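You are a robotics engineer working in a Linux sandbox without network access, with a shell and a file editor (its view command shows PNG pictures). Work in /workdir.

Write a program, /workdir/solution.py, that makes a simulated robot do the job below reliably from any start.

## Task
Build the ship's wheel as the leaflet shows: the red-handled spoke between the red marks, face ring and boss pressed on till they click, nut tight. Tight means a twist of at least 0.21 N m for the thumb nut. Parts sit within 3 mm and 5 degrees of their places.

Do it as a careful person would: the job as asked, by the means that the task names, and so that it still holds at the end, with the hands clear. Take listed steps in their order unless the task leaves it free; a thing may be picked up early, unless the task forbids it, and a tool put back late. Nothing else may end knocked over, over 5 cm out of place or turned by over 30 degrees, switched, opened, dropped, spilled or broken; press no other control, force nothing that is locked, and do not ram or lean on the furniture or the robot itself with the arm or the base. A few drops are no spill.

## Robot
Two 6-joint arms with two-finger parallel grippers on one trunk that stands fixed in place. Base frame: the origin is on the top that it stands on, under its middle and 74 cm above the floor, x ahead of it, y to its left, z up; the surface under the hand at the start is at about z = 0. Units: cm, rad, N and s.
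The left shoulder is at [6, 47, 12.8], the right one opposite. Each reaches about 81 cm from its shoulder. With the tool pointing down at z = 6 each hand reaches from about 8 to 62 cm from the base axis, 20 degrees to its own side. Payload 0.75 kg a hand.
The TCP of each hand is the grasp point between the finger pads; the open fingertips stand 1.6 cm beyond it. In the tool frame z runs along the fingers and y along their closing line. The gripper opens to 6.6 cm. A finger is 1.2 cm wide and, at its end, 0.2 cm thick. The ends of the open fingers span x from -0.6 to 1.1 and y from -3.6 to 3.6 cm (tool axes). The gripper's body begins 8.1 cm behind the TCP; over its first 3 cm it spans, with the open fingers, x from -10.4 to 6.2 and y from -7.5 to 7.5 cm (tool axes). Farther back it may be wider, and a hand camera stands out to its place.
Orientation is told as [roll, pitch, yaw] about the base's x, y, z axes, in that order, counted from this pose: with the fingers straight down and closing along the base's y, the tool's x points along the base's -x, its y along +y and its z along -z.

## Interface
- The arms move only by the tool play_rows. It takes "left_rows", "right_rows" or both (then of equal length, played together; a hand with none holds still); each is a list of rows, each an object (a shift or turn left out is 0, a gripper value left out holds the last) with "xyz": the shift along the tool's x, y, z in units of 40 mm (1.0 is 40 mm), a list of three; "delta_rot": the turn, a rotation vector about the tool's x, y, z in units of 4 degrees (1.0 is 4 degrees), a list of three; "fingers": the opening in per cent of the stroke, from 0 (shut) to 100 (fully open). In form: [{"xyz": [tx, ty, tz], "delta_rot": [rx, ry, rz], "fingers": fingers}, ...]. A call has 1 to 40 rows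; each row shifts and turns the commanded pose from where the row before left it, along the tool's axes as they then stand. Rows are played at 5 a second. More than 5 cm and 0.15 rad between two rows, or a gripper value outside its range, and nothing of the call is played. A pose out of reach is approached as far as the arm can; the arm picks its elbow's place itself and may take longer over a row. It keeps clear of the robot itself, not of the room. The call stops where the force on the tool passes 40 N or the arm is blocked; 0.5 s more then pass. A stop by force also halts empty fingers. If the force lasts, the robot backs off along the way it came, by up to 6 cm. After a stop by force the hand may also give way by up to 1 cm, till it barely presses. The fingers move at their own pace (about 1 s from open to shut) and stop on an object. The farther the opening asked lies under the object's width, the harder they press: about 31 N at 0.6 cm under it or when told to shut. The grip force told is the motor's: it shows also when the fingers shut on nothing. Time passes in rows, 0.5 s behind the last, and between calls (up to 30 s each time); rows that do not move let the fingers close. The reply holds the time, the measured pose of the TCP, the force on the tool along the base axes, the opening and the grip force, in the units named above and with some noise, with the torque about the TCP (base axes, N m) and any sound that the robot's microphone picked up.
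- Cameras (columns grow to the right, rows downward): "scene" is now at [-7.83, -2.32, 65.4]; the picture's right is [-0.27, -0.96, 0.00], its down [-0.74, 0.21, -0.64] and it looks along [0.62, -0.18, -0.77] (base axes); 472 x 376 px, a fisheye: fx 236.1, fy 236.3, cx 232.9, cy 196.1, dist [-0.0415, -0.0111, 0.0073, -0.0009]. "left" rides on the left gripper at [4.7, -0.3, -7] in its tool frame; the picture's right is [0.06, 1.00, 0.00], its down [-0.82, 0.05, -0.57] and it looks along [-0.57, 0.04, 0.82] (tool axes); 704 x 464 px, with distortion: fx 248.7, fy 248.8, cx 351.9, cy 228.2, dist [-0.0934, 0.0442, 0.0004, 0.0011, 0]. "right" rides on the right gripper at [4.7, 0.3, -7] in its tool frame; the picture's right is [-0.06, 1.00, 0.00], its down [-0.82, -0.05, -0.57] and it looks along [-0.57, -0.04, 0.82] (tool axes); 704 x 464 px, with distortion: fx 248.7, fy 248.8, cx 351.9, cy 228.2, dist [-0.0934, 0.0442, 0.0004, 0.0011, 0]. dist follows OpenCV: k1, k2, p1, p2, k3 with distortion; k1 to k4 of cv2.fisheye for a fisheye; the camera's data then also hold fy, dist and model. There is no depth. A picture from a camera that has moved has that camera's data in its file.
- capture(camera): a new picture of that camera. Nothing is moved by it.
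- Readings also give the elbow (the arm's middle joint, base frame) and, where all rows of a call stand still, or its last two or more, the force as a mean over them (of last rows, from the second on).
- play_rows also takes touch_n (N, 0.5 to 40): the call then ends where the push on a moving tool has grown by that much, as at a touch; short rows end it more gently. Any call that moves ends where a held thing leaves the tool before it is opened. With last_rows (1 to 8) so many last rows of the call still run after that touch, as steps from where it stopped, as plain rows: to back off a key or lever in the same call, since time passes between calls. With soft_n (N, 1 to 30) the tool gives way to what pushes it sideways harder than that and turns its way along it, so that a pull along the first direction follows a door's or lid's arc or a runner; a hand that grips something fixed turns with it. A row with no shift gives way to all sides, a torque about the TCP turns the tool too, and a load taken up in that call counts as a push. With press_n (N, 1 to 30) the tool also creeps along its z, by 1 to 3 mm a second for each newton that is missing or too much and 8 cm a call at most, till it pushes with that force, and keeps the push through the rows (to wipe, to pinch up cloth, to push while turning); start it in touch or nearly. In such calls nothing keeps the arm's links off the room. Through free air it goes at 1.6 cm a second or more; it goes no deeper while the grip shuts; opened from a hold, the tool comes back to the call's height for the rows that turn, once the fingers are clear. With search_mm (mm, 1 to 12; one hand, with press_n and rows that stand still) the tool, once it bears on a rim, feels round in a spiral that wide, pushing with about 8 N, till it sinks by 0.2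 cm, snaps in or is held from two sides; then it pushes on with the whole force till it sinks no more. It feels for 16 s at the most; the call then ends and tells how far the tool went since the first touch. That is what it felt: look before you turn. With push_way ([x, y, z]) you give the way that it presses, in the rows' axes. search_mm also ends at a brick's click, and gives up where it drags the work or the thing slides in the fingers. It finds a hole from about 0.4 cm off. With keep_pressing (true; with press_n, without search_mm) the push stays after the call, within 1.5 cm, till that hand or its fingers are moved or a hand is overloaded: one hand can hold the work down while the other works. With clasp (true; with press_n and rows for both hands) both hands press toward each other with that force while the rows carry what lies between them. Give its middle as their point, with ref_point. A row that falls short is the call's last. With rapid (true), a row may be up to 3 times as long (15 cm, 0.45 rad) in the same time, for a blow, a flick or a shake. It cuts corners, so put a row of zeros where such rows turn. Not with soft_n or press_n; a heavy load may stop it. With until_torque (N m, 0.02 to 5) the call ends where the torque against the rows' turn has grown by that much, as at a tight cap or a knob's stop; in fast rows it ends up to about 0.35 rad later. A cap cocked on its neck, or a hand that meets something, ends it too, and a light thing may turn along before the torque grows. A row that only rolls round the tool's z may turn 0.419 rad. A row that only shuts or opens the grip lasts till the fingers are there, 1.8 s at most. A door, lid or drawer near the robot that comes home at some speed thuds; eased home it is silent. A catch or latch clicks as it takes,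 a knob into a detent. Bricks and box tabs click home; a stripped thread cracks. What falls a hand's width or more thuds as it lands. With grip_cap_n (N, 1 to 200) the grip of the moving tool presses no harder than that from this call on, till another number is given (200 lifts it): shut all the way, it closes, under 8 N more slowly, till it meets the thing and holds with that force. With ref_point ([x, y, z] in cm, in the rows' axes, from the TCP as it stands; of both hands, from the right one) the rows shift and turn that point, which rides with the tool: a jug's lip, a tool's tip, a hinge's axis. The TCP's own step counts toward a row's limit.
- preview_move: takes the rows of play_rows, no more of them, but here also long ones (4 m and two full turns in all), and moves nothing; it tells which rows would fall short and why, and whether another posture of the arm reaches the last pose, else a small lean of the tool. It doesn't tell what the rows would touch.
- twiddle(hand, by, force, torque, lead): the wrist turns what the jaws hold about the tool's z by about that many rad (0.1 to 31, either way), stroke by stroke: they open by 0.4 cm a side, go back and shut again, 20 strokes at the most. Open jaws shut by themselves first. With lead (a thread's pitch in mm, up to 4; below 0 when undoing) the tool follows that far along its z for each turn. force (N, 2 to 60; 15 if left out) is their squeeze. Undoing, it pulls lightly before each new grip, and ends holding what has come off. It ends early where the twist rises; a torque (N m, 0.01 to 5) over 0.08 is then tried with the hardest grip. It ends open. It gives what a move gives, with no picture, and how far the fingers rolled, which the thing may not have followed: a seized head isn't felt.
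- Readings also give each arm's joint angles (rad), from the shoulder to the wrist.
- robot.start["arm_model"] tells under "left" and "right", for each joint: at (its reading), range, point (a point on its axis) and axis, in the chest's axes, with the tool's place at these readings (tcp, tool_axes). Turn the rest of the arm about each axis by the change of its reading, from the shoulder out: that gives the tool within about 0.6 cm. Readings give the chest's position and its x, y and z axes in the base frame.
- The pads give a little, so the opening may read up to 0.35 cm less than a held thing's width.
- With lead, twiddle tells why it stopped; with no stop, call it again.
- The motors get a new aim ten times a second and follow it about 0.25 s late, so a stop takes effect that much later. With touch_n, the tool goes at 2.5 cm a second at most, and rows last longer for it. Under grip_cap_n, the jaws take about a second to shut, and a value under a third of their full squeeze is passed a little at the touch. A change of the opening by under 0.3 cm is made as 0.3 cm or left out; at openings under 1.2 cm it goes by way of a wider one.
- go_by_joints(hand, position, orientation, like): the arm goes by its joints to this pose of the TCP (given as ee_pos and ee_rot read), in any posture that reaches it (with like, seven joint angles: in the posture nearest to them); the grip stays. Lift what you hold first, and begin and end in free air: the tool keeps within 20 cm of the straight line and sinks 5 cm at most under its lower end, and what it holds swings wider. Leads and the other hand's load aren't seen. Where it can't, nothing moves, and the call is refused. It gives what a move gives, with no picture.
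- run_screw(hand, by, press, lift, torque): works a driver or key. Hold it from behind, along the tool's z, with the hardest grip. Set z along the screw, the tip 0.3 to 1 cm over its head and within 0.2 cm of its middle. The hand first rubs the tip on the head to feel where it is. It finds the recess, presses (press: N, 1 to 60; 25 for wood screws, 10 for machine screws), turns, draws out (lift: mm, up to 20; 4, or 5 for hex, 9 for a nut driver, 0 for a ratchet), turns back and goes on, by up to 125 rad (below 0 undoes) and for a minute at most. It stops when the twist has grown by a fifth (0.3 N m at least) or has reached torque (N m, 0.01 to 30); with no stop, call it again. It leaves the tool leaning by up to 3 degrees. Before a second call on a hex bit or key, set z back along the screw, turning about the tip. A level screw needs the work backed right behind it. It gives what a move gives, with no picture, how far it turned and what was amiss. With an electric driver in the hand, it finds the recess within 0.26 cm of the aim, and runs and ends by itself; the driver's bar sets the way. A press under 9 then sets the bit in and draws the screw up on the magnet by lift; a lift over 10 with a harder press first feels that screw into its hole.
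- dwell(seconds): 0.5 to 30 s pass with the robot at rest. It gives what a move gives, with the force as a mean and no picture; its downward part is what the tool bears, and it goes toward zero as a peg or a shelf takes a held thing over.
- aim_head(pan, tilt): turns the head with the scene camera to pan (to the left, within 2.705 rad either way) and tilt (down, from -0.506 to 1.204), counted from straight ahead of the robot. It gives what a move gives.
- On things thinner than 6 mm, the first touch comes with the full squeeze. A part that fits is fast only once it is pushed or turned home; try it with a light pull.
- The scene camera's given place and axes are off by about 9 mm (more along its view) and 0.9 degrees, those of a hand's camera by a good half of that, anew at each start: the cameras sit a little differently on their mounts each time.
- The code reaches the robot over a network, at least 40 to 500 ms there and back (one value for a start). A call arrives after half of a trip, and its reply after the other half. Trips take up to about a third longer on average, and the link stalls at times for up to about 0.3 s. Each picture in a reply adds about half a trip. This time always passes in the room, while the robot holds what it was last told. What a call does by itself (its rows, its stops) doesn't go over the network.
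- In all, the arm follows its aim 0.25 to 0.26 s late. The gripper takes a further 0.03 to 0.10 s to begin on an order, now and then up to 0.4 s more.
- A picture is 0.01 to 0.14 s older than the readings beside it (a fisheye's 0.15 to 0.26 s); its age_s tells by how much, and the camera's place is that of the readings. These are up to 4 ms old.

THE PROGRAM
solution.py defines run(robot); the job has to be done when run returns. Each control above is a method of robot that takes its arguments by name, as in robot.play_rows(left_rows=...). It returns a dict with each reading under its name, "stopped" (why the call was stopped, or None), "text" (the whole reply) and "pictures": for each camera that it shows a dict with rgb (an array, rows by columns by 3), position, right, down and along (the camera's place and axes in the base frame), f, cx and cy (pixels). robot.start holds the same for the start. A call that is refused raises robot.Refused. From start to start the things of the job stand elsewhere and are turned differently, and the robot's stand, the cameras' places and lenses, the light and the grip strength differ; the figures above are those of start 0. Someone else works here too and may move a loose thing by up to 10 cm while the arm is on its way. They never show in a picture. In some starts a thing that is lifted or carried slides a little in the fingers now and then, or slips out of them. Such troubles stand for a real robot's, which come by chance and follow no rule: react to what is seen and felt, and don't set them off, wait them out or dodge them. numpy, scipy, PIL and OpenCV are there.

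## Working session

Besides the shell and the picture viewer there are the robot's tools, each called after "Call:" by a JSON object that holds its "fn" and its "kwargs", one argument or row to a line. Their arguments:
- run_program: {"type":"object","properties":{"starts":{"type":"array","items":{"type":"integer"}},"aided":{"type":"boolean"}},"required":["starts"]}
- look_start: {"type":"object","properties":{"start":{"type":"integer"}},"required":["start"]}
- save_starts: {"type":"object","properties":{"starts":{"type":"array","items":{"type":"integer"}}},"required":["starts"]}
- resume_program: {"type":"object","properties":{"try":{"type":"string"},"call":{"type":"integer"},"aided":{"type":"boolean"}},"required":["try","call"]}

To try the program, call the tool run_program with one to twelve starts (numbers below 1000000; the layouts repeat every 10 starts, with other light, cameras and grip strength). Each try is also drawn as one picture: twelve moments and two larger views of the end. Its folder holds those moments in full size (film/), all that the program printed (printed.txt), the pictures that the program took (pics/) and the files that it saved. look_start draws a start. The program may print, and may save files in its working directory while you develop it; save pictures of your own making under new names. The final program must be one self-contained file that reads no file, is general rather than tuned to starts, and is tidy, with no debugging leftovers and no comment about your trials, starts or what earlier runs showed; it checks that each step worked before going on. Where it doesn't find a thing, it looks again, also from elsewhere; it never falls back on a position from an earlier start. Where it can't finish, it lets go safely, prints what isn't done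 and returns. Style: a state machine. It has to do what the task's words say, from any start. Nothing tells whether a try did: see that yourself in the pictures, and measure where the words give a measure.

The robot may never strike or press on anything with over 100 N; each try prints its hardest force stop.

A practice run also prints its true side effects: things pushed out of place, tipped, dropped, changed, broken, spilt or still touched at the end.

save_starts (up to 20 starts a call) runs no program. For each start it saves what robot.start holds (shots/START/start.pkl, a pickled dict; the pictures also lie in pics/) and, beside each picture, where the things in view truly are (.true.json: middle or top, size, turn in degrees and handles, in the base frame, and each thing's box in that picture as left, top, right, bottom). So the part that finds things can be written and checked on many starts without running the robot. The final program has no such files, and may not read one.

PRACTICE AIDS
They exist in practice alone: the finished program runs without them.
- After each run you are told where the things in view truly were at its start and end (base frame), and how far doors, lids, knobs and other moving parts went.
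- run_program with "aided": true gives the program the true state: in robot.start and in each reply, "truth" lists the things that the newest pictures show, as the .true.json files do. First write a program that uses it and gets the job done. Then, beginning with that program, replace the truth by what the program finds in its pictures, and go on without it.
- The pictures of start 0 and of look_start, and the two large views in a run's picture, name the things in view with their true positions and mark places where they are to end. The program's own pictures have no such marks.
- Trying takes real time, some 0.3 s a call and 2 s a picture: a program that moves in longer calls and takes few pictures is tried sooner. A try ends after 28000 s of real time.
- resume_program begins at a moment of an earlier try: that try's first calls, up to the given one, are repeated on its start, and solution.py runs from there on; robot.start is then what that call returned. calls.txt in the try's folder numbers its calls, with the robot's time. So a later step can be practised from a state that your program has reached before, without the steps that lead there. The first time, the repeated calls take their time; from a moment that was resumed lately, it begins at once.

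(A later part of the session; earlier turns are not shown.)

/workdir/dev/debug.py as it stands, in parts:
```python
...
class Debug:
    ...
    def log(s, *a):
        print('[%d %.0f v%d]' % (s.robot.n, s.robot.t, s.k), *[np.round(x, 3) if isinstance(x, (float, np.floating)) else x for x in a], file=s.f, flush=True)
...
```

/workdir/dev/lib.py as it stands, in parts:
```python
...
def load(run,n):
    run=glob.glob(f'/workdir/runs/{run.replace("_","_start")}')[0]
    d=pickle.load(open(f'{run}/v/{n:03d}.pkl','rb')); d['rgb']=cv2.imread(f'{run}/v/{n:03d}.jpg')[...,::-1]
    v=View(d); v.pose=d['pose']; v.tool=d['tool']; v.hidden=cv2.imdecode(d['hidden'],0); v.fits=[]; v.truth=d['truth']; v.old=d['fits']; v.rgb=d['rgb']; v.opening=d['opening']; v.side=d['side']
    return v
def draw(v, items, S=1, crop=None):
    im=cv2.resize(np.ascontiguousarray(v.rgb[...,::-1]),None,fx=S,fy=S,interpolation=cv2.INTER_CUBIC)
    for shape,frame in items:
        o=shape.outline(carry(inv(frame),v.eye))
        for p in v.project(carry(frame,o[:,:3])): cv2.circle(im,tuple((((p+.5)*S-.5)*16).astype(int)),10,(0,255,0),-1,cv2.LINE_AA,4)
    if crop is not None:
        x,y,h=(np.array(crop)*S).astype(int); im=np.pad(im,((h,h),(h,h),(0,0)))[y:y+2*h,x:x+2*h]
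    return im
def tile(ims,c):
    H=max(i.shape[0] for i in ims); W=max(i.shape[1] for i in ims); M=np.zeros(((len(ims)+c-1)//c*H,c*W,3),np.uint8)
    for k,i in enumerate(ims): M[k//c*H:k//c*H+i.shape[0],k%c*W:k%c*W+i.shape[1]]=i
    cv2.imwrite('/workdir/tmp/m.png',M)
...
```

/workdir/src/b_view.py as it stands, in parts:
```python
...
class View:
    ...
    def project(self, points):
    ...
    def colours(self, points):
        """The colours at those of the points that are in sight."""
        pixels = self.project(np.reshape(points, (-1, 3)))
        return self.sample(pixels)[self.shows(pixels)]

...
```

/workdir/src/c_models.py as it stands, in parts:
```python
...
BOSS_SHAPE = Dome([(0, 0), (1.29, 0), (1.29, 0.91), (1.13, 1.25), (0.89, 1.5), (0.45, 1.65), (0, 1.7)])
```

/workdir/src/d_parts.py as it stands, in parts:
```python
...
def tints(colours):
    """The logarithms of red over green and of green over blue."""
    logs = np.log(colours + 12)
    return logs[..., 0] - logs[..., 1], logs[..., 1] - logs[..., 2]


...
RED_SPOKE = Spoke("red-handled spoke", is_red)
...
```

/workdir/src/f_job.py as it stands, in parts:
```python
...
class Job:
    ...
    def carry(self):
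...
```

View /workdir/tmp/m.png

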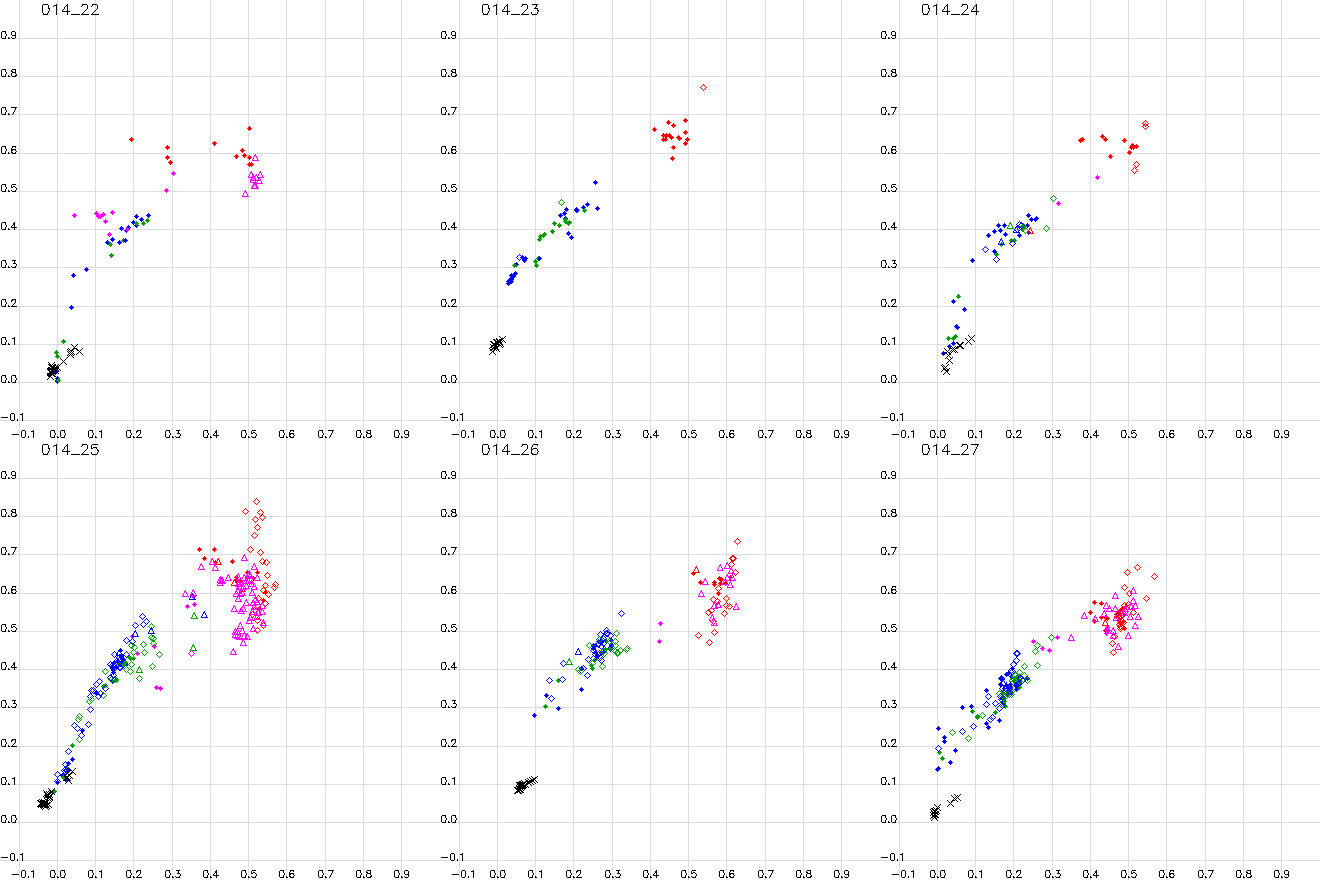

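```bash
cd /workdir; export OMP_NUM_THREADS=1 OPENBLAS_NUM_THREADS=1; python3 - <<'E'
exec(open('/workdir/dev/lib.py').read())
v=load('014_25',24); f=v.old[-1][1]
for p,t in RED_SPOKE.probes:
    c=v.colours(carry(f,p)); print(c.round(), np.array(tints(c)), t(c))
E
grep -n "" runs/014_start23/log.txt | sed -n '/v29\]/,/v36\]/p' | cut -c1-200 | head -50; echo; grep -n "" runs/014_start23/log.txt | sed -n '/find_part boss/,$p' | cut -c1-230 | grep -v ">> play_rows {'stops so far'" | head -150
```

```text
[[ 51.  25.  12.]
 [117.  72.  41.]
 [139.  80.  37.]
 [135.  72.  33.]
 [136.  75.  36.]
 [213. 137.  73.]] [[0.53 0.43 0.5  0.56 0.53 0.41]
 [0.44 0.46 0.64 0.64 0.58 0.57]] [ True  True  True  True  True  True]
[[255.  96.  83.]
 [255. 143. 126.]
 [255. 190. 173.]] [[0.9  0.54 0.28]
 [0.13 0.12 0.09]] [ True False False]
83:[89 200 v29]   slid? 0.766 0.777 [-0.   0.   0.1  0.   0.   0. ]
84:[89 200 v29] held 0.766 184 [-0.3 -0.1  2.8 -0.1  0.3  0.2]
85:[89 200 v29] wheel 0.725 262 [-0.1 -0.3  0.1 -0.2  0.1  0.1] T[24.2, 0.2, 3.1] 138/0
86:[89 200 v29]   off [-1.5  0.2 18.6  0.1 -0.4 -0.2] T[0.5, -7.7, 4.4] -177/89
87:[91 203 v30]   slid? 0.766 0.694 [ 1.3 -0.  -0.8  0.   0.2 -0. ]
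88:[91 203 v30] held 0.766 184 [-0.2 -0.1  2.8 -0.1  0.3  0.2]
89:[91 203 v30] wheel 0.758 302 [ 0.3  0.3  0.2  0.  -0.1 -0.1] T[24.2, 0.2, 3.1] 138/0
90:[91 203 v30]   off [ 0.5 -0.2 20.9  0.1 -0.1 -0. ] T[0.5, -8.0, 4.7] -177/89
91:[93 205 v31]   slid? 0.717 0.743 [ 1.3 -0.  -0.8  0.   0.1 -0. ]
92:[93 205 v31] held 0.717 184 [-0.2 -0.1  2.8 -0.1  0.4  0.2]
93:[93 205 v31] wheel 0.715 242 [-0.1 -0.1 -0.6  0.1 -0.1  0.1] T[24.2, 0.2, 3.1] 138/0
94:[93 205 v31]   off [-0.3 -0.3 12.2 -0.1  0.6 -0.2] T[0.5, -7.9, 3.8] -177/90
95:[93 205 v31] == lower spoke 11 left
96:[95 208 v32]   slid? 0.579 0.721 [ 0.6 -0.1 -0.3 -0.  -4.   0.1]
97:[95 208 v32] held 0.721 197 [ 0.9 -0.   2.8 -0.1 -5.6  0.3]
98:[95 208 v32] wheel 0.718 252 [ 0.1  0.2  0.1 -0.1  0.   0.1] T[24.2, 0.2, 3.1] 138/0
99:[95 208 v32]   off [ 2.3  0.1  5.1  0.1 -6.3  0. ] T[0.5, -8.0, 3.5] -175/83
100:[97 211 v33]   slid? 0.732 0.751 [-0. -0.  0. -0.  0.  0.]
101:[97 211 v33] held 0.732 198 [ 0.9 -0.1  2.8 -0.1 -5.3  0.3]
102:[97 211 v33] wheel 0.709 251 [ 0.  -0.2  0.  -0.   0.   0.1] T[24.2, 0.2, 3.1] 138/0
103:[97 211 v33]   off [ 2.  -0.1  4.2  0.1 -6.   0.1] T[0.5, -8.0, 3.4] -175/83
104:[97 211 v33] !! TROUBLE it has caught on something
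105:[98 211 v33]    truth [([24.2, 0.2, 3.1], 138.0, 0), ([24.7, -7.8, 3.4], -175.0, 83)]
106:[98 211 v33] == recover spoke 11 left
107:[99 213 v33] == carry spoke 11 left
108:[101 218 v33] == line_up spoke 11 left
109:[102 218 v34]   slid? 0.693 0.695 [ 0.  -0.  -0.4  0.  -0.3  0. ]
110:[102 218 v34] held 0.693 199 [ 0.8 -0.2  2.6 -0.1 -6.   0.3]
111:[102 218 v34] wheel 0.798 351 [ 0.1  0.  -0.1 -0.1  0.2 -0. ] T[24.2, 0.2, 3.1] 138/0
112:[102 218 v34]   off [-0.7  0.1 42.  -0.  -1.2  0. ] T[0.5, -7.7, 6.9] -176/89
113:[104 221 v35]   slid? 0.735 0.741 [-0.   0.   0.1 -0.   0.   0. ]
114:[104 221 v35] held 0.735 196 [ 1.1 -0.2  2.6 -0.1 -5.2  0.1]
115:[104 221 v35] wheel 0.786 290 [ 0.1  0.3  0.2  0.1 -0.2  0.1] T[24.2, 0.2, 3.1] 138/0
116:[104 221 v35]   off [-0.5 -0.4 14.8 -0.   1.2 -0.3] T[0.5, -7.7, 4.1] -177/91
117:[106 223 v36]   slid? 0.761 0.782 [-1.6  0.1  1.5  0.   0.2 -0. ]

522:[534 1062 v142] == find_part boss 1 right
523:[540 1078 v143] found [(1.0, [26.3, -46.2, 0.1])]
524:[540 1078 v143] == plan_grasp boss 1 right
525:[540 1078 v143] grasp right 0.034 [ 0.  0. -1.] 0.0
526:[540 1078 v143] == approach boss 1 right
527:[543 1086 v144] lying 1.0 64 [ 26.573 -45.854   0.621] [ 2.4  3.6  5.5  0.  -0.   0. ]
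528:[545 1088 v145] lying 1.0 64 [ 26.584 -45.836   0.603] [ 0.1  0.2 -0.2  0.  -0.  -0. ]
529:[545 1088 v145] == grip boss 1 right
530:[550 1098 v145]    >> play_rows {'stopped': 'stopped in row 4 (right hand): the force on the tool passed its limit at 40 N (the readings are from after the stop); the commanded pose is now the measured one', 'stops so far': '1
531:[550 1098 v145] !! TROUBLE a move was stopped: stopped in row 4 (right hand): the force on the tool passed its limit at 40 N (the readings are from after the stop); the commanded pose is now the measured one
532:[551 1098 v145]    truth [([24.2, 0.2, 3.1], 138.0, 0), ([26.3, -45.8, 1.8], -92.0, 0)]
533:[551 1098 v145] == recover boss 1 right
538:[555 1105 v145] == survey boss 1 right
541:[558 1109 v145]    >> go_by_joints {'stops so far': '1, the hardest at 40 N'}
543:[560 1114 v146] wheel 0.537 1004 [-0.   0.3  0.1  0.4 -0.3  0.1] T[24.2, 0.2, 3.1] 138/0
544:[560 1114 v146] in place? boss 0.594 64 [ 1.  -2.5 14.2 -0.  -0.   0. ] 
546:[562 1124 v147] wheel 0.607 1012 [-0.5  0.  -0.3  0.4 -0.2 -0. ] T[24.2, 0.2, 3.1] 138/0
547:[562 1124 v147] in place? boss 0.906 64 [ 4.4  2.6 10.3 -0.  -0.  -0. ] 
548:[562 1124 v147] == find_part boss 1 right
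551:[565 1131 v148] found [(1.0, [26.4, -45.9, 0.2])]
552:[565 1131 v148] == plan_grasp boss 1 right
553:[565 1131 v148] grasp right 0.069 [ 0.  0. -1.] 0.0
554:[565 1131 v148] == approach boss 1 right
557:[568 1138 v149] lying 1.0 64 [ 26.596 -45.968   0.594] [ 1.6 -1.1  3.9 -0.  -0.  -0. ]
558:[568 1138 v149] == grip boss 1 right
567:[576 1152 v149] gripped 2.45 [-1.1  0.6 -1.5  0.2  0.5  0. ]
569:[577 1155 v149] == carry boss 1 right
572:[579 1163 v149] == line_up boss 1 right
573:[580 1163 v150] held 0.897 39 [-0.5  0.3 -1.2  0.2  0.7  0. ]
574:[580 1163 v150] wheel 0.618 668 [ 0.1  0.2  0.2 -0.2  0.  -0. ] T[24.2, 0.2, 3.1] 138/0
575:[580 1163 v150]   off [ 0.   1.3 31.2  0.1  1.5  0. ] T[-0.1, 0.0, 9.7] -14/1
577:[582 1166 v151] held 0.9 40 [-0.7  0.4 -0.8  0.3  1.   0. ]
578:[582 1166 v151] wheel 0.593 578 [-0.  -0.1  0.1  0.  -0.1  0. ] T[24.2, 0.2, 3.1] 138/0
579:[582 1166 v151]   off [-0.8  2.2 11.2  0.1  0.2  0. ] T[-0.2, -0.1, 7.7] -14/0
581:[584 1172 v152]   slid? 0.846 0.9 [ 0.  -0.  -0.1 -0.1 -0.3  0. ]
582:[584 1172 v152] held 0.846 39 [-0.9  0.5 -0.4  0.4  1.3  0. ]
583:[584 1172 v152] wheel 0.602 560 [-0.1  0.2  0.2  0.  -0.   0. ] T[24.2, 0.2, 3.1] 138/0
584:[584 1172 v152]   off [-0.5  1.1  8.1  0.4  1.   0. ] T[-0.1, -0.1, 7.3] -14/0
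586:[586 1175 v153]   slid? 0.821 0.647 [ -5.3   3.1  -9.3  -8.7 -15.   -0.1]
587:[586 1175 v153] held 0.821 39 [-1.   0.5 -0.2  0.6  1.5  0. ]
588:[586 1175 v153] wheel 0.626 577 [-0.1 -0.1 -0.3  0.   0.1 -0. ] T[24.2, 0.2, 3.1] 138/0
589:[586 1175 v153]   off [ 1.1  0.1 12.1  0.3  0.1  0. ] T[0.0, 0.1, 7.7] -14/1
591:[588 1178 v154]   slid? 0.564 0.611 [ -4.2   3.2 -10.7 -11.6 -19.8  -0.1]
592:[588 1178 v154] held 0.611 54 [ -5.5   4.  -10.5 -10.9 -18.4  -0. ]
593:[588 1178 v154] wheel 0.617 559 [ 0.4  0.1 -0.1 -0.7  0.7 -0.6] T[24.2, 0.2, 3.1] 138/0
594:[588 1178 v154]   off [ -2.6   2.9   3.7 -11.6 -19.2   0. ] T[0.1, 0.0, 7.9] -14/1
595:[588 1178 v154] !! TROUBLE the right hand can't reach [26.  1.  9.]
596:[589 1178 v154]    truth [([24.2, 0.2, 3.1], 138.0, 0), ([24.3, 0.2, 7.9], -14.0, 1)]
597:[589 1178 v154] == recover boss 1 right
599:[590 1180 v154] == carry boss 1 right
602:[592 1186 v154] == line_up boss 1 right
603:[593 1186 v155]   slid? 0.204 0.651 [13.  -8.3 -1.9 -0.   0.2 -0. ]
604:[593 1186 v155] held 0.651 43 [  6.5  -4.4  -6.9 -10.9 -18.4  -0. ]
605:[593 1186 v155] wheel 0.551 738 [ 0.1 -0.2  0.   0.8 -0.4  0.6] T[24.2, 0.2, 3.1] 138/0
606:[593 1186 v155]   off [ 13.7 -10.8  35.5   0.6  -0.    0. ] T[1.4, -0.6, 10.9] -76/22
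609:[596 1195 v156]   slid? 0.605 1.0 [-3.7  2.8 13.2  5.7  9.9  0.1]
610:[596 1195 v156] held 1.0 39 [-1.1  0.6  3.3 -5.2 -8.4  0. ]
611:[596 1195 v156] wheel 0.622 598 [-0.2  0.1  0.3 -0.2  0.  -0.1] T[24.2, 0.2, 3.1] 138/0
612:[596 1195 v156]   off [-5.1  2.1 24.4  5.4  9.9  0. ] T[-0.3, -0.1, 8.5] -76/22
614:[598 1197 v157] held 0.949 39 [-1.6  0.8  4.2 -5.2 -8.1 -0. ]
615:[598 1197 v157] wheel 0.697 628 [ 0.3  0.2  0.2 -0.2  0.4  0.3] T[24.2, 0.2, 3.1] 138/0
616:[598 1197 v157]   off [ 0.9  1.6 15.  -0.2  0.6  0. ] T[0.2, 0.0, 7.5] -75/11
618:[600 1200 v158] held 0.949 39 [-1.6  0.9  4.3 -5.4 -8.1 -0. ]
619:[600 1200 v158] wheel 0.694 618 [-0.2  0.  -0.6  0.   0.   0. ] T[24.2, 0.2, 3.1] 138/0
620:[600 1200 v158]   off [ 0.1  0.8 12.1 -0.2  0.   0. ] T[0.1, -0.1, 7.2] -75/10
621:[600 1200 v158] == lower boss 1 right
623:[602 1202 v159]   slid? 0.821 1.0 [-0.8  0.7 -0.8  8.9 15.1  0.2]
624:[602 1202 v159] held 1.0 38 [-1.9  1.2  3.4  3.2  6.7  0.1]
625:[602 1202 v159] wheel 0.699 599 [-0.3  0.2  0.1  0.1  0.1 -0. ] T[24.2, 0.2, 3.1] 138/0
626:[602 1202 v159]   off [-0.8  2.1  2.2  9.  14.9  0. ] T[0.1, 0.0, 6.3] -76/7
627:[602 1202 v159] == press_boss boss 1 right
629:[603 1205 v159] press 6 False [24.989 -0.069  7.028] [-1.1, -3.8, 9.3]
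631:[604 1207 v159] press 12 False [24.999 -0.07   7.007] [2.1, 1.8, 16.8]
633:[605 1209 v159] press 18 False [24.999 -0.07   6.997] [2.4, 4.7, 21.2]
635:[606 1211 v159] press 24 False [24.999 -0.07   6.987] [4.6, 8.5, 31.2]
636:[606 1211 v159] !! TROUBLE it doesn't click
637:[607 1211 v159]    truth [([24.2, 0.2, 3.1], 138.0, 0), ([24.3, 0.2, 6.3], -76.0, 3)]
638:[607 1211 v159] == recover boss 1 right
647:[615 1230 v159] == survey boss 1 right
651:[619 1239 v160] wheel 0.548 1018 [ 0.5 -0.4 -0.2  0.1 -0.7 -0.1] T[24.2, 0.2, 3.1] 138/0
652:[619 1239 v160] in place? boss 0.531 64 [ 1.5 -2.3 17.  -0.   0.   0. ] T[2.3, -46.3, 1.8] -99/0
654:[621 1248 v161] wheel 0.601 1015 [-0.3 -0.3 -0.3  0.3 -0.  -0.1] T[24.2, 0.2, 3.1] 138/0
655:[621 1248 v161] in place? boss 0.844 64 [ 4.4  3.  11.4 -0.  -0.   0. ] T[2.3, -46.3, 1.8] -99/0
656:[621 1248 v161] == find_part boss 1 right
659:[624 1256 v162] found [(1.0, [26.7, -46.1, 0.3])]
660:[624 1256 v162] == plan_grasp boss 1 right
661:[624 1256 v162] grasp right 0.088 [ 0.  0. -1.] 0.0
662:[624 1256 v162] == approach boss 1 right
665:[627 1265 v163] lying 1.0 64 [ 26.771 -46.005   0.554] [ 0.5  1.3  2.4  0.  -0.  -0. ]
666:[627 1265 v163] == grip boss 1 right
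673:[634 1279 v163]    >> play_rows {'stopped': 'stopped in row 5 (right hand): the force on the tool passed its limit at 40 N (the readings are from after the stop); the commanded pose is now the measured one', 'stops so far': '2
674:[634 1279 v163] !! TROUBLE a move was stopped: stopped in row 5 (right hand): the force on the tool passed its limit at 40 N (the readings are from after the stop); the commanded pose is now the measured one
675:[635 1279 v163]    truth [([24.2, 0.2, 3.1], 138.0, 0), ([26.5, -46.1, 1.8], -99.0, 0)]
676:[635 1279 v163] == recover boss 1 right
681:[639 1285 v163] == survey boss 1 right
684:[642 1289 v163]    >> go_by_joints {'stops so far': '2, the hardest at 40 N'}
686:[644 1296 v164] wheel 0.56 980 [-0.7  0.2  0.5 -0.4  0.4 -0. ] T[24.2, 0.2, 3.1] 138/0
687:[644 1296 v164] in place? boss 0.562 64 [ 0.6 -2.1 11.6 -0.  -0.   0. ] T[2.3, -46.3, 1.8] -99/0
689:[646 1304 v165] wheel 0.593 1001 [ 0.7 -0.  -0.4  0.3 -0.3 -0.1] T[24.2, 0.2, 3.1] 138/0
690:[646 1304 v165] in place? boss 0.859 64 [ 4.1  2.8  9.4 -0.   0.   0. ] T[2.3, -46.3, 1.8] -99/0
691:[646 1304 v165] == find_part boss 1 right
694:[649 1315 v166] found [(1.0, [26.7, -46.1, 0.4])]
695:[649 1315 v166] == plan_grasp boss 1 right
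696:[649 1315 v166] grasp right 0.156 [ 0.  0. -1.] 0.0
697:[649 1315 v166] == approach boss 1 right
700:[652 1324 v167] lying 1.0 64 [ 26.763 -46.254   0.717] [ 0.2 -1.1  3.4  0.  -0.   0. ]
702:[654 1326 v168] lying 1.0 64 [ 26.766 -46.266   0.733] [ 0.  -0.1  0.2 -0.  -0.   0. ]
703:[654 1326 v168] == grip boss 1 right
708:[658 1334 v168] gripped 2.48 [ 0.   0.  -0.3  0.  -0.1 -0.2]
710:[659 1336 v168] == carry boss 1 right
713:[661 1345 v168] == line_up boss 1 right
714:[662 1345 v169]   slid? 0.605 0.698 [  2.3   7.1 -11.6   5.7  -0.   -0. ]
715:[662 1345 v169] held 0.698 53 [  2.3   6.5 -11.6   5.7  -0.1  -0.2]
716:[662 1345 v169] wheel 0.657 610 [ 0.6  0.1  0.4 -0.3  0.1 -0.1] T[24.2, 0.2, 3.1] 138/0
717:[662 1345 v169]   off [ 0.4  9.  19.8  4.7  0.9  0. ] T[-0.2, 0.1, 9.6] -81/1
719:[664 1347 v170]   slid? 0.226 0.435 [ 1.1 14.4  2.3 17.2  0.1 -0. ]
720:[664 1347 v170] held 0.435 62 [ 3.7 20.9 -8.1 22.9  0.  -0.2]
721:[664 1347 v170] !! TROUBLE it can't be made out in the fingers
722:[665 1347 v170]    truth [([24.2, 0.2, 3.1], 138.0, 0), ([24.2, -0.6, 8.2], -81.0, 6)]
723:[665 1347 v170] == recover boss 1 right
725:[666 1349 v170] == carry boss 1 right
728:[668 1357 v170] == line_up boss 1 right
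729:[669 1357 v171]   slid? 0.226 0.469 [ 1.3 15.  -7.7 11.4 -0.1  0. ]
730:[669 1357 v171] held 0.469 64 [  4.   21.4 -17.5  17.2  -0.   -0.2]
731:[669 1357 v171] !! TROUBLE it can't be made out in the fingers
732:[670 1357 v171]    truth [([24.2, 0.2, 3.1], 138.0, 0), ([24.7, 0.2, 11.5], 39.0, 6)]
733:[670 1357 v171] == recover boss 1 right
744:[680 1378 v171] == survey boss 1 right
748:[684 1387 v172] wheel 0.534 1009 [-0.3 -0.1 -0.3 -0.1 -0.1  0.2] T[24.2, 0.2, 3.1] 138/0
749:[684 1387 v172] in place? boss 0.531 64 [ 1.2 -1.8 13.7 -0.   0.   0. ] 
751:[686 1395 v173] wheel 0.603 1017 [-0.2  0.1 -0.2  0.3 -0.1  0. ] T[24.2, 0.2, 3.1] 138/0
752:[686 1395 v173] in place? boss 0.844 64 [ 3.3  2.2  7.6 -0.  -0.  -0. ] 
753:[686 1395 v173] == find_part boss 1 right
756:[689 1402 v174] found [(1.0, [26.1, -46.4, 0.3])]
757:[689 1402 v174] == plan_grasp boss 1 right
758:[689 1402 v174] grasp right 0.415 [-0.  0. -1.] 0.0
759:[689 1402 v174] == approach boss 1 right
762:[692 1413 v175] lying 1.0 64 [ 26.08  -46.294   0.742] [-0.   0.6  4.6 -0.   0.   0. ]
764:[694 1416 v176] lying 1.0 64 [ 26.061 -46.313   0.727] [-0.2 -0.2 -0.1  0.   0.   0. ]
765:[694 1416 v176] == grip boss 1 right
769:[697 1422 v176] gripped 2.42 [-0.4  0.2 -0.6 -0.2 -0.2 -0. ]
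771:[698 1424 v176] == carry boss 1 right
774:[700 1433 v176] == line_up boss 1 right
775:[701 1433 v177]   slid? 0.711 0.404 [  7.6  -8.4  -5.9  -8.6 -15.   -0. ]
776:[701 1433 v177] held 0.711 38 [ 0.9 -0.4  0.6 -0.2 -0.1 -0. ]
777:[701 1433 v177] wheel 0.613 724 [-0.3 -0.1  0.  -0.1 -0.   0. ] T[24.2, 0.2, 3.1] 138/0
778:[701 1433 v177]   off [ 2.2 -0.2 38.9 -0.2 -0.1  0. ] T[0.1, -0.3, 10.2] -171/0
780:[703 1436 v178]   slid? 0.737 0.947 [ 0.3 -0.2  1.8  2.8  5.   0. ]
781:[703 1436 v178] held 0.947 38 [ 1.7 -1.1  3.6  2.6  4.9 -0. ]
782:[703 1436 v178] wheel 0.606 609 [ 0.4 -0.1  0.4  0.3 -0.  -0.1] T[24.2, 0.2, 3.1] 138/0
```

```bash
cd /workdir; export OMP_NUM_THREADS=1 OPENBLAS_NUM_THREADS=1; python3 - <<'E'
exec(open('/workdir/dev/lib.py').read())
ims=[]
for run,n in [('014_23',145),('014_23',150),('014_23',153),('014_23',154),('014_23',169),('014_23',170),('014_23',177),('014_23',184),('014_26',177)]:
    v=load(run,n); fs=[f for f in v.old if f[0]=='Dome']; f=fs[0] if n!=145 else fs[-1]
    c=v.project(carry(f[1],[0,0,.8]))
    ims.append(draw(v,[(BOSS_SHAPE,f[1])],3,(c[0],c[1],70)))
tile(ims,3)
E
grep -n "" runs/014_start23/log.txt | sed -n '782,$p' | cut -c1-200 | grep -v ">> play_rows {'stops so far'" | head -70; sed -n 544,551p runs/014_start23/mycalls.txt | cut -c1-200;  sed -n 628,634p runs/014_start23/mycalls.txt | cut -c1-200
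```

```text
782:[703 1436 v178] wheel 0.606 609 [ 0.4 -0.1  0.4  0.3 -0.  -0.1] T[24.2, 0.2, 3.1] 138/0
783:[703 1436 v178]   off [ 1.2 -1.2 12.6  2.5  5.1  0. ] T[-0.1, -0.1, 7.3] -171/0
785:[705 1439 v179] held 0.868 38 [ 1.8 -1.1  3.7  2.5  4.8 -0. ]
786:[705 1439 v179] wheel 0.569 619 [-0.1  0.1  0.3 -0.2  0.   0.1] T[24.2, 0.2, 3.1] 138/0
787:[705 1439 v179]   off [ 1.4 -0.  15.1 -0.2 -0.3  0. ] T[0.1, 0.0, 7.6] -172/6
789:[707 1445 v180] held 0.892 37 [ 1.8 -1.1  3.7  2.3  4.8 -0. ]
790:[707 1445 v180] wheel 0.584 598 [-0.2  0.  -0.2 -0.   0.   0. ] T[24.2, 0.2, 3.1] 138/0
791:[707 1445 v180]   off [ 0.5 -0.9  9.9 -0.4 -0.2  0. ] T[0.0, 0.1, 7.1] -172/6
793:[709 1451 v181] held 0.892 37 [ 1.8 -1.1  3.6  2.1  4.8 -0. ]
794:[709 1451 v181] wheel 0.562 612 [-0.   0.1 -0.  -0.  -0.1  0. ] T[24.2, 0.2, 3.1] 138/0
795:[709 1451 v181]   off [-0.8  0.7 11.2 -0.   0.   0. ] T[0.1, 0.2, 7.2] -172/5
797:[711 1456 v182] held 0.919 37 [ 1.8 -1.1  3.6  2.   4.8 -0. ]
798:[711 1456 v182] wheel 0.58 617 [ 0.2 -0.2 -0.5  0.  -0.  -0. ] T[24.2, 0.2, 3.1] 138/0
799:[711 1456 v182]   off [-0.6  0.6 12.8 -0.   0.1  0. ] T[0.1, 0.2, 7.3] -172/5
800:[711 1456 v182] == lower boss 1 right
802:[713 1462 v183] held 0.946 37 [ 1.7 -1.1  3.5  1.8  4.7 -0. ]
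803:[713 1462 v183] wheel 0.559 574 [-0.1  0.   0.4  0.1  0.  -0. ] T[24.2, 0.2, 3.1] 138/0
804:[713 1462 v183]   off [ 0.3 -0.4  2.8 -0.  -0.4  0. ] T[0.0, 0.1, 6.4] -172/6
805:[713 1462 v183] == press_boss boss 1 right
806:[714 1469 v183]    >> play_rows {'heard': 'snap', 'stops so far': '2, the hardest at 40 N'}
807:[714 1469 v183] press 6 True [24.733  0.232  7.061] [0.8, 3.6, 13.0]
809:[715 1471 v183] press 12 True [24.743  0.222  7.052] [1.8, 6.1, 19.5]
810:[715 1471 v183] == release boss 1 right
814:[718 1476 v183] == check boss 1 right
815:[719 1476 v184] wheel 0.549 825 [ 0.3  0.2 -0.6 -0.6  1.   0.7] T[24.2, 0.2, 3.1] 138/0
816:[719 1476 v184] in place? boss 0.938 64 [-0.4 -0.4  3.8  0.  -0.  -0. ] T[0.0, 0.0, 6.3] -173/0
817:[719 1476 v184] !! TROUBLE it isn't seen in its place
818:[720 1476 v184]    truth [([24.2, 0.2, 3.1], 138.0, 0), ([24.2, 0.2, 6.3], -173.0, 0)]
819:[720 1476 v184] == recover boss 1 right
824:[724 1486 v184] == survey boss 1 right
828:[728 1493 v185] wheel 0.499 1026 [ 0.3 -0.1  0.3  0.1 -0.9 -0.7] T[24.2, 0.2, 3.1] 138/0
829:[728 1493 v185] !! TROUBLE the wheel is not where it was
830:[729 1493 v185]    truth [([24.2, 0.2, 3.1], 138.0, 0), ([24.2, 0.2, 6.3], -173.0, 0)]
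831:[729 1493 v185] == recover boss 1 right
835:[732 1500 v185] == find_wheel boss 1 right
837:[734 1506 v185]    >> aim_head {'stops so far': '2, the hardest at 40 N'}
838:[735 1506 v185] == survey boss 1 right
841:[738 1511 v186] wheel 0.5 1015 [-11.4  17.5   0.2   0.3  -0.5  -7. ] T[24.2, 0.2, 3.1] 138/0
842:[738 1511 v186] !! TROUBLE the wheel is not where it was
843:[739 1511 v186]    truth [([24.2, 0.2, 3.1], 138.0, 0), ([24.2, 0.2, 6.3], -173.0, 0)]
844:[739 1511 v186] == recover boss 1 right
848:[742 1518 v186] == find_wheel boss 1 right
850:[744 1524 v186]    >> aim_head {'stops so far': '2, the hardest at 40 N'}
851:[745 1524 v186] == survey boss 1 right
854:[748 1530 v187] wheel 0.562 1022 [-11.6  13.2   0.1   0.3  -0.7  -0.6] T[24.2, 0.2, 3.1] 138/0
855:[748 1530 v187] in place? boss 0.906 64 [-0.  -0.5  3.7  0.1 -0.1 -0. ] T[0.0, 0.0, 6.3] -173/0
857:[750 1539 v188] wheel 0.544 1012 [ 0.3  0.1 -0.   0.5 -0.3 -0.1] T[24.2, 0.2, 3.1] 138/0
858:[750 1539 v188] in place? boss 1.0 64 [ 0.3  0.1  0.6 -0.  -0.   0. ] T[0.0, 0.0, 6.3] -173/0
859:[750 1539 v188] == fasten boss 1 right
860:[750 1539 v188] == finish boss 1 right
545 1088.1 capture {'camera': 'right'} 
546 1090.8 play_rows {'right_rows': 8} [26.25, -45.62, 3.92] F [1.2, 0.3, -3.0] M [0.02, -0.17, 0.0] 4.4 0.0 
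547 1093.1 play_rows {'right_rows': 8} [26.23, -45.59, 2.55] F [-0.3, -0.2, 8.2] M [0.21, 0.22, 0.08] 4.42 0.3 
548 1094.7 play_rows {'right_rows': 5} [26.24, -45.62, 2.53] F [-8.0, -0.3, 16.1] M [0.41, 0.29, 0.14] 4.45 1.4 
549 1096.4 play_rows {'right_rows': 5} [26.25, -45.62, 2.53] F [-8.0, 0.0, 15.8] M [0.32, 0.28, 0.05] 4.45 1.5 
550 1097.8 play_rows {'right_rows': 5} [26.25, -45.6, 2.55] F [-0.4, 0.8, 8.5] M [0.23, 0.03, 0.05] 4.42 0.8 {'stopped': 'stopped in row 4 (right hand): the force on the tool passed its limit at 40 N 
552 1099.2 play_rows {'right_rows': 2} [26.25, -45.6, 2.56] F [-0.7, 0.9, 3.6] M [0.15, 0.0, 0.02] 4.42 0.5 {'stops so far': '1, the hardest at 40 N'}
553 1100.2 play_rows {'right_rows': 2} [26.25, -45.6, 2.56] F [-0.2, 1.3, 2.9] M [0.08, -0.02, 0.05] 4.4 0.1 {'stops so far': '1, the hardest at 40 N'}
632 1275.4 play_rows {'right_rows': 5} [26.55, -45.61, 2.54] F [2.5, 4.4, 8.2] M [-0.02, 0.34, -0.1] 4.45 1.6 {'stops so far': '1, the hardest at 40 N'}
633 1277.1 play_rows {'right_rows': 5} [26.57, -45.62, 2.54] F [0.7, 5.0, 13.0] M [0.08, 0.47, -0.2] 4.47 2.5 {'stops so far': '1, the hardest at 40 N'}
634 1278.6 play_rows {'right_rows': 5} [26.55, -45.62, 2.54] F [-1.1, 0.0, 10.1] M [-0.04, 0.19, 0.03] 4.42 1.1 {'stopped': 'stopped in row 5 (right hand): the force on the tool passed its limit at 40
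636 1279.8 play_rows {'right_rows': 2} [26.56, -45.62, 2.55] F [-2.1, 0.9, 5.8] M [-0.02, 0.02, -0.02] 4.42 0.9 {'stops so far': '2, the hardest at 40 N'}
637 1280.8 play_rows {'right_rows': 2} [26.56, -45.62, 2.55] F [-2.5, -1.3, 2.3] M [0.03, -0.05, 0.01] 4.42 1.3 {'stops so far': '2, the hardest at 40 N'}
638 1284.0 play_rows {'right_rows': 12} [26.93, -45.78, 11.64] F [-2.1, -0.7, 2.7] M [-0.05, 0.2, -0.02] 4.4 0.0 {'stops so far': '2, the hardest at 40 N'}
639 1285.0 play_rows {'left_rows': 2} [26.22, 32.05, 20.26] F [-1.5, 0.7, -2.4] M [-0.09, -0.17, -0.03] 6.6 0.1 {'stops so far': '2, the hardest at 40 N'}
```

View /workdir/tmp/m.png

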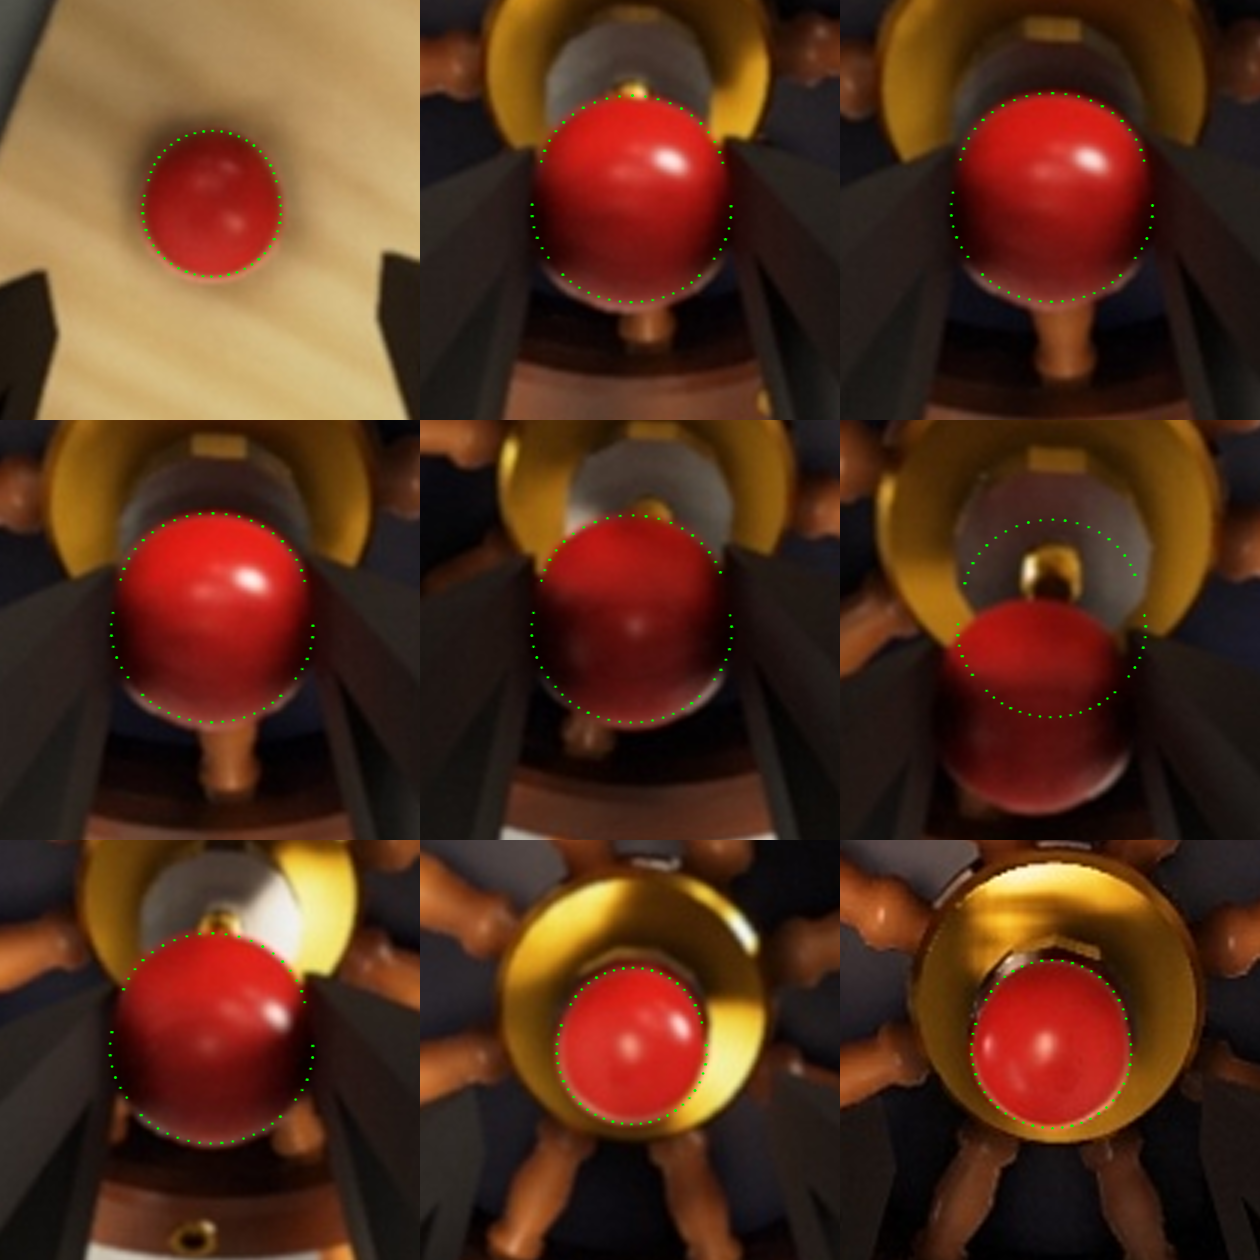

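```bash
cd /workdir; export OMP_NUM_THREADS=1 OPENBLAS_NUM_THREADS=1; python3 - <<'E'
import re,glob
for d in sorted(glob.glob('runs/01[1-4]_*')):
    st=''; out={}
    for l in open(d+'/log.txt'):
        m=re.match(r'\[\d+ \d+ v(\d+)\] (.*)',l)
        if not m: continue
        if m[2].startswith('== '): st=m[2]
        if m[2].startswith('lying'):
            q=float(m[2].split()[1]); z=re.findall(r'\[([^\]]*)\]',m[2])[0].split()
            k=[p for p in('spoke','ring','plate','nut','boss') if p in st]
            if k and len(z)==3: out.setdefault(k[0],[]).append('%.2f(%d)'%(float(z[2]),q*100))
    print(d); [print('   ',k,' '.join(v[:22])) for k,v in out.items()]
E
for s in 22 23 24 25 26 27; do echo "-- $s"; grep -E "creep|\] nut " runs/014_start$s/log.txt | cut -c1-150 | awk '/creep/{printf "%s ", $NF; next} {printf "| z%s ", $0 ~ /nut/ ? "" : ""}' ; echo; done
```

```text
runs/011_start1
    ring 1.60(82) 1.63(94) 1.60(92)
runs/011_start13
    ring 1.61(72) 1.62(90)
runs/012_start1
    ring 1.57(83) 1.61(94) 1.60(94)
    plate 0.90(85) 0.90(86)
    nut 0.76(84)
runs/012_start13
    ring 1.56(74) 1.60(90)
    plate 0.96(79)
runs/013_start1
    ring 1.57(81) 1.59(91)
    plate 0.92(86)
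    nut 0.80(84) 0.79(84)
    boss 0.79(100) 0.78(100)
runs/013_start19
    ring 1.56(72) 1.54(88)
    plate 0.20(45)
runs/014_start22
    spoke 2.18(87) 2.17(84) 2.17(87) 2.27(87) 2.21(86) 2.17(89) 2.15(87) 2.17(83) 2.25(81) 2.14(85) 2.19(79) -1.22(32) 0.97(59) 2.15(85) 2.38(56) 2.61(45)
    ring 1.65(79) 1.67(91)
    plate 0.97(83)
    nut -0.64(0) 0.89(91) 0.88(92)
    boss 0.75(100) 0.74(100)
runs/014_start23
    spoke 2.37(86) 2.28(84) 2.25(85) 2.22(80) 2.31(81) 2.22(82) 2.23(77) 2.19(84) 2.20(78) 2.19(79) 2.25(80) 2.20(80) 2.14(78)
    ring 1.60(72) 1.65(94)
    plate 0.93(69) 0.94(72) 0.92(69)
    nut 0.85(85)
    boss 0.62(100) 0.60(100) 0.59(100) 0.55(100) 0.72(100) 0.73(100) 0.74(100) 0.73(100)
runs/014_start24
    spoke 2.20(86) 2.25(83) 2.22(85) 2.23(86) 2.19(86) 2.16(88) 2.17(84) 2.21(80) 2.23(83) 2.23(80) 2.17(86) 2.18(85)
    ring 1.64(74) 1.69(91)
    plate 1.00(86)
    nut 1.00(90)
    boss 0.87(100)
runs/014_start25
    spoke 0.31(48) 2.03(86) 2.18(85) 2.22(86) 1.86(79) 2.21(90) 2.08(83) 2.24(90) 2.25(89) 2.24(91) 1.20(44) 2.08(87) 0.35(45) 1.89(78) 2.10(85) 2.08(84) 2.10(83) -0.86(36) 2.44(78) 2.17(39) 2.24(94) 2.21(90)
    ring 1.54(81) 1.53(93)
    plate 0.72(78) 0.69(86) 0.70(93)
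    nut 0.79(89)
    boss 0.79(100) 0.79(100)
runs/014_start26
    spoke 2.28(65) 2.46(77) 2.41(80) 0.04(55) 2.12(55) 2.44(80) 2.32(82) 2.33(80) 2.39(76) 2.44(82) 2.47(88) 2.50(84) 2.28(75) 2.30(73) 1.40(56) -0.20(59) 0.59(48) 2.47(81) 2.47(82) -1.29(33) 2.51(76) 2.34(77)
    ring 1.60(83) 1.61(89)
    plate 0.90(87) 0.90(77)
    nut 0.75(88)
    boss 0.65(100) 5.51(93) 5.54(93)
runs/014_start27
    spoke 2.38(88) 2.46(88) 2.21(79) 2.43(85) 2.38(86) 2.42(86) 2.38(84) 2.53(86) 2.58(85) -0.63(35) 2.31(89) 2.23(83) 2.39(83) 2.36(84)
    ring 1.47(86) 1.50(96)
    plate 0.87(83)
    nut 0.69(82)
    boss 0.58(100)
-- 22
| z | z | z | z | z | z | z | z | z 0.11] 0.13] 0.19] 0.24] 0.22] 0.26] 0.29] 0.35] 0.41] 
-- 23
| z | z | z | z | z | z | z | z | z -0.04] 0.01] 0.14] 0.13] 0.16] 0.21] 0.19] 0.27] 0.24] 0.32] 0.35] | z 0.21] 0.38] 
-- 24
| z | z | z | z | z | z | z | z | z 0.13] 0.21] 0.22] 0.25] 0.35] 0.36] 0.43] 
-- 25
| z | z | z | z | z | z | z | z | z 0.14] 0.14] 0.14] 0.12] 0.19] 0.26] 0.28] 0.34] 0.34] 0.41] 
-- 26
| z | z | z | z | z | z | z | z | z 0.1] 0.15] 0.12] -0.02] 0.11] | z 0.11] 0.18] 0.19] 0.16] 0.18] 0.31] 0.32] 0.38] 
-- 27
| z | z | z | z | z | z | z | z | z 0.06] 0.15] 0.2] 0.22] 0.26] 0.25] 0.28] 0.34] 0.26] 0.3] 0.31] 0.35] 0.39] 
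```

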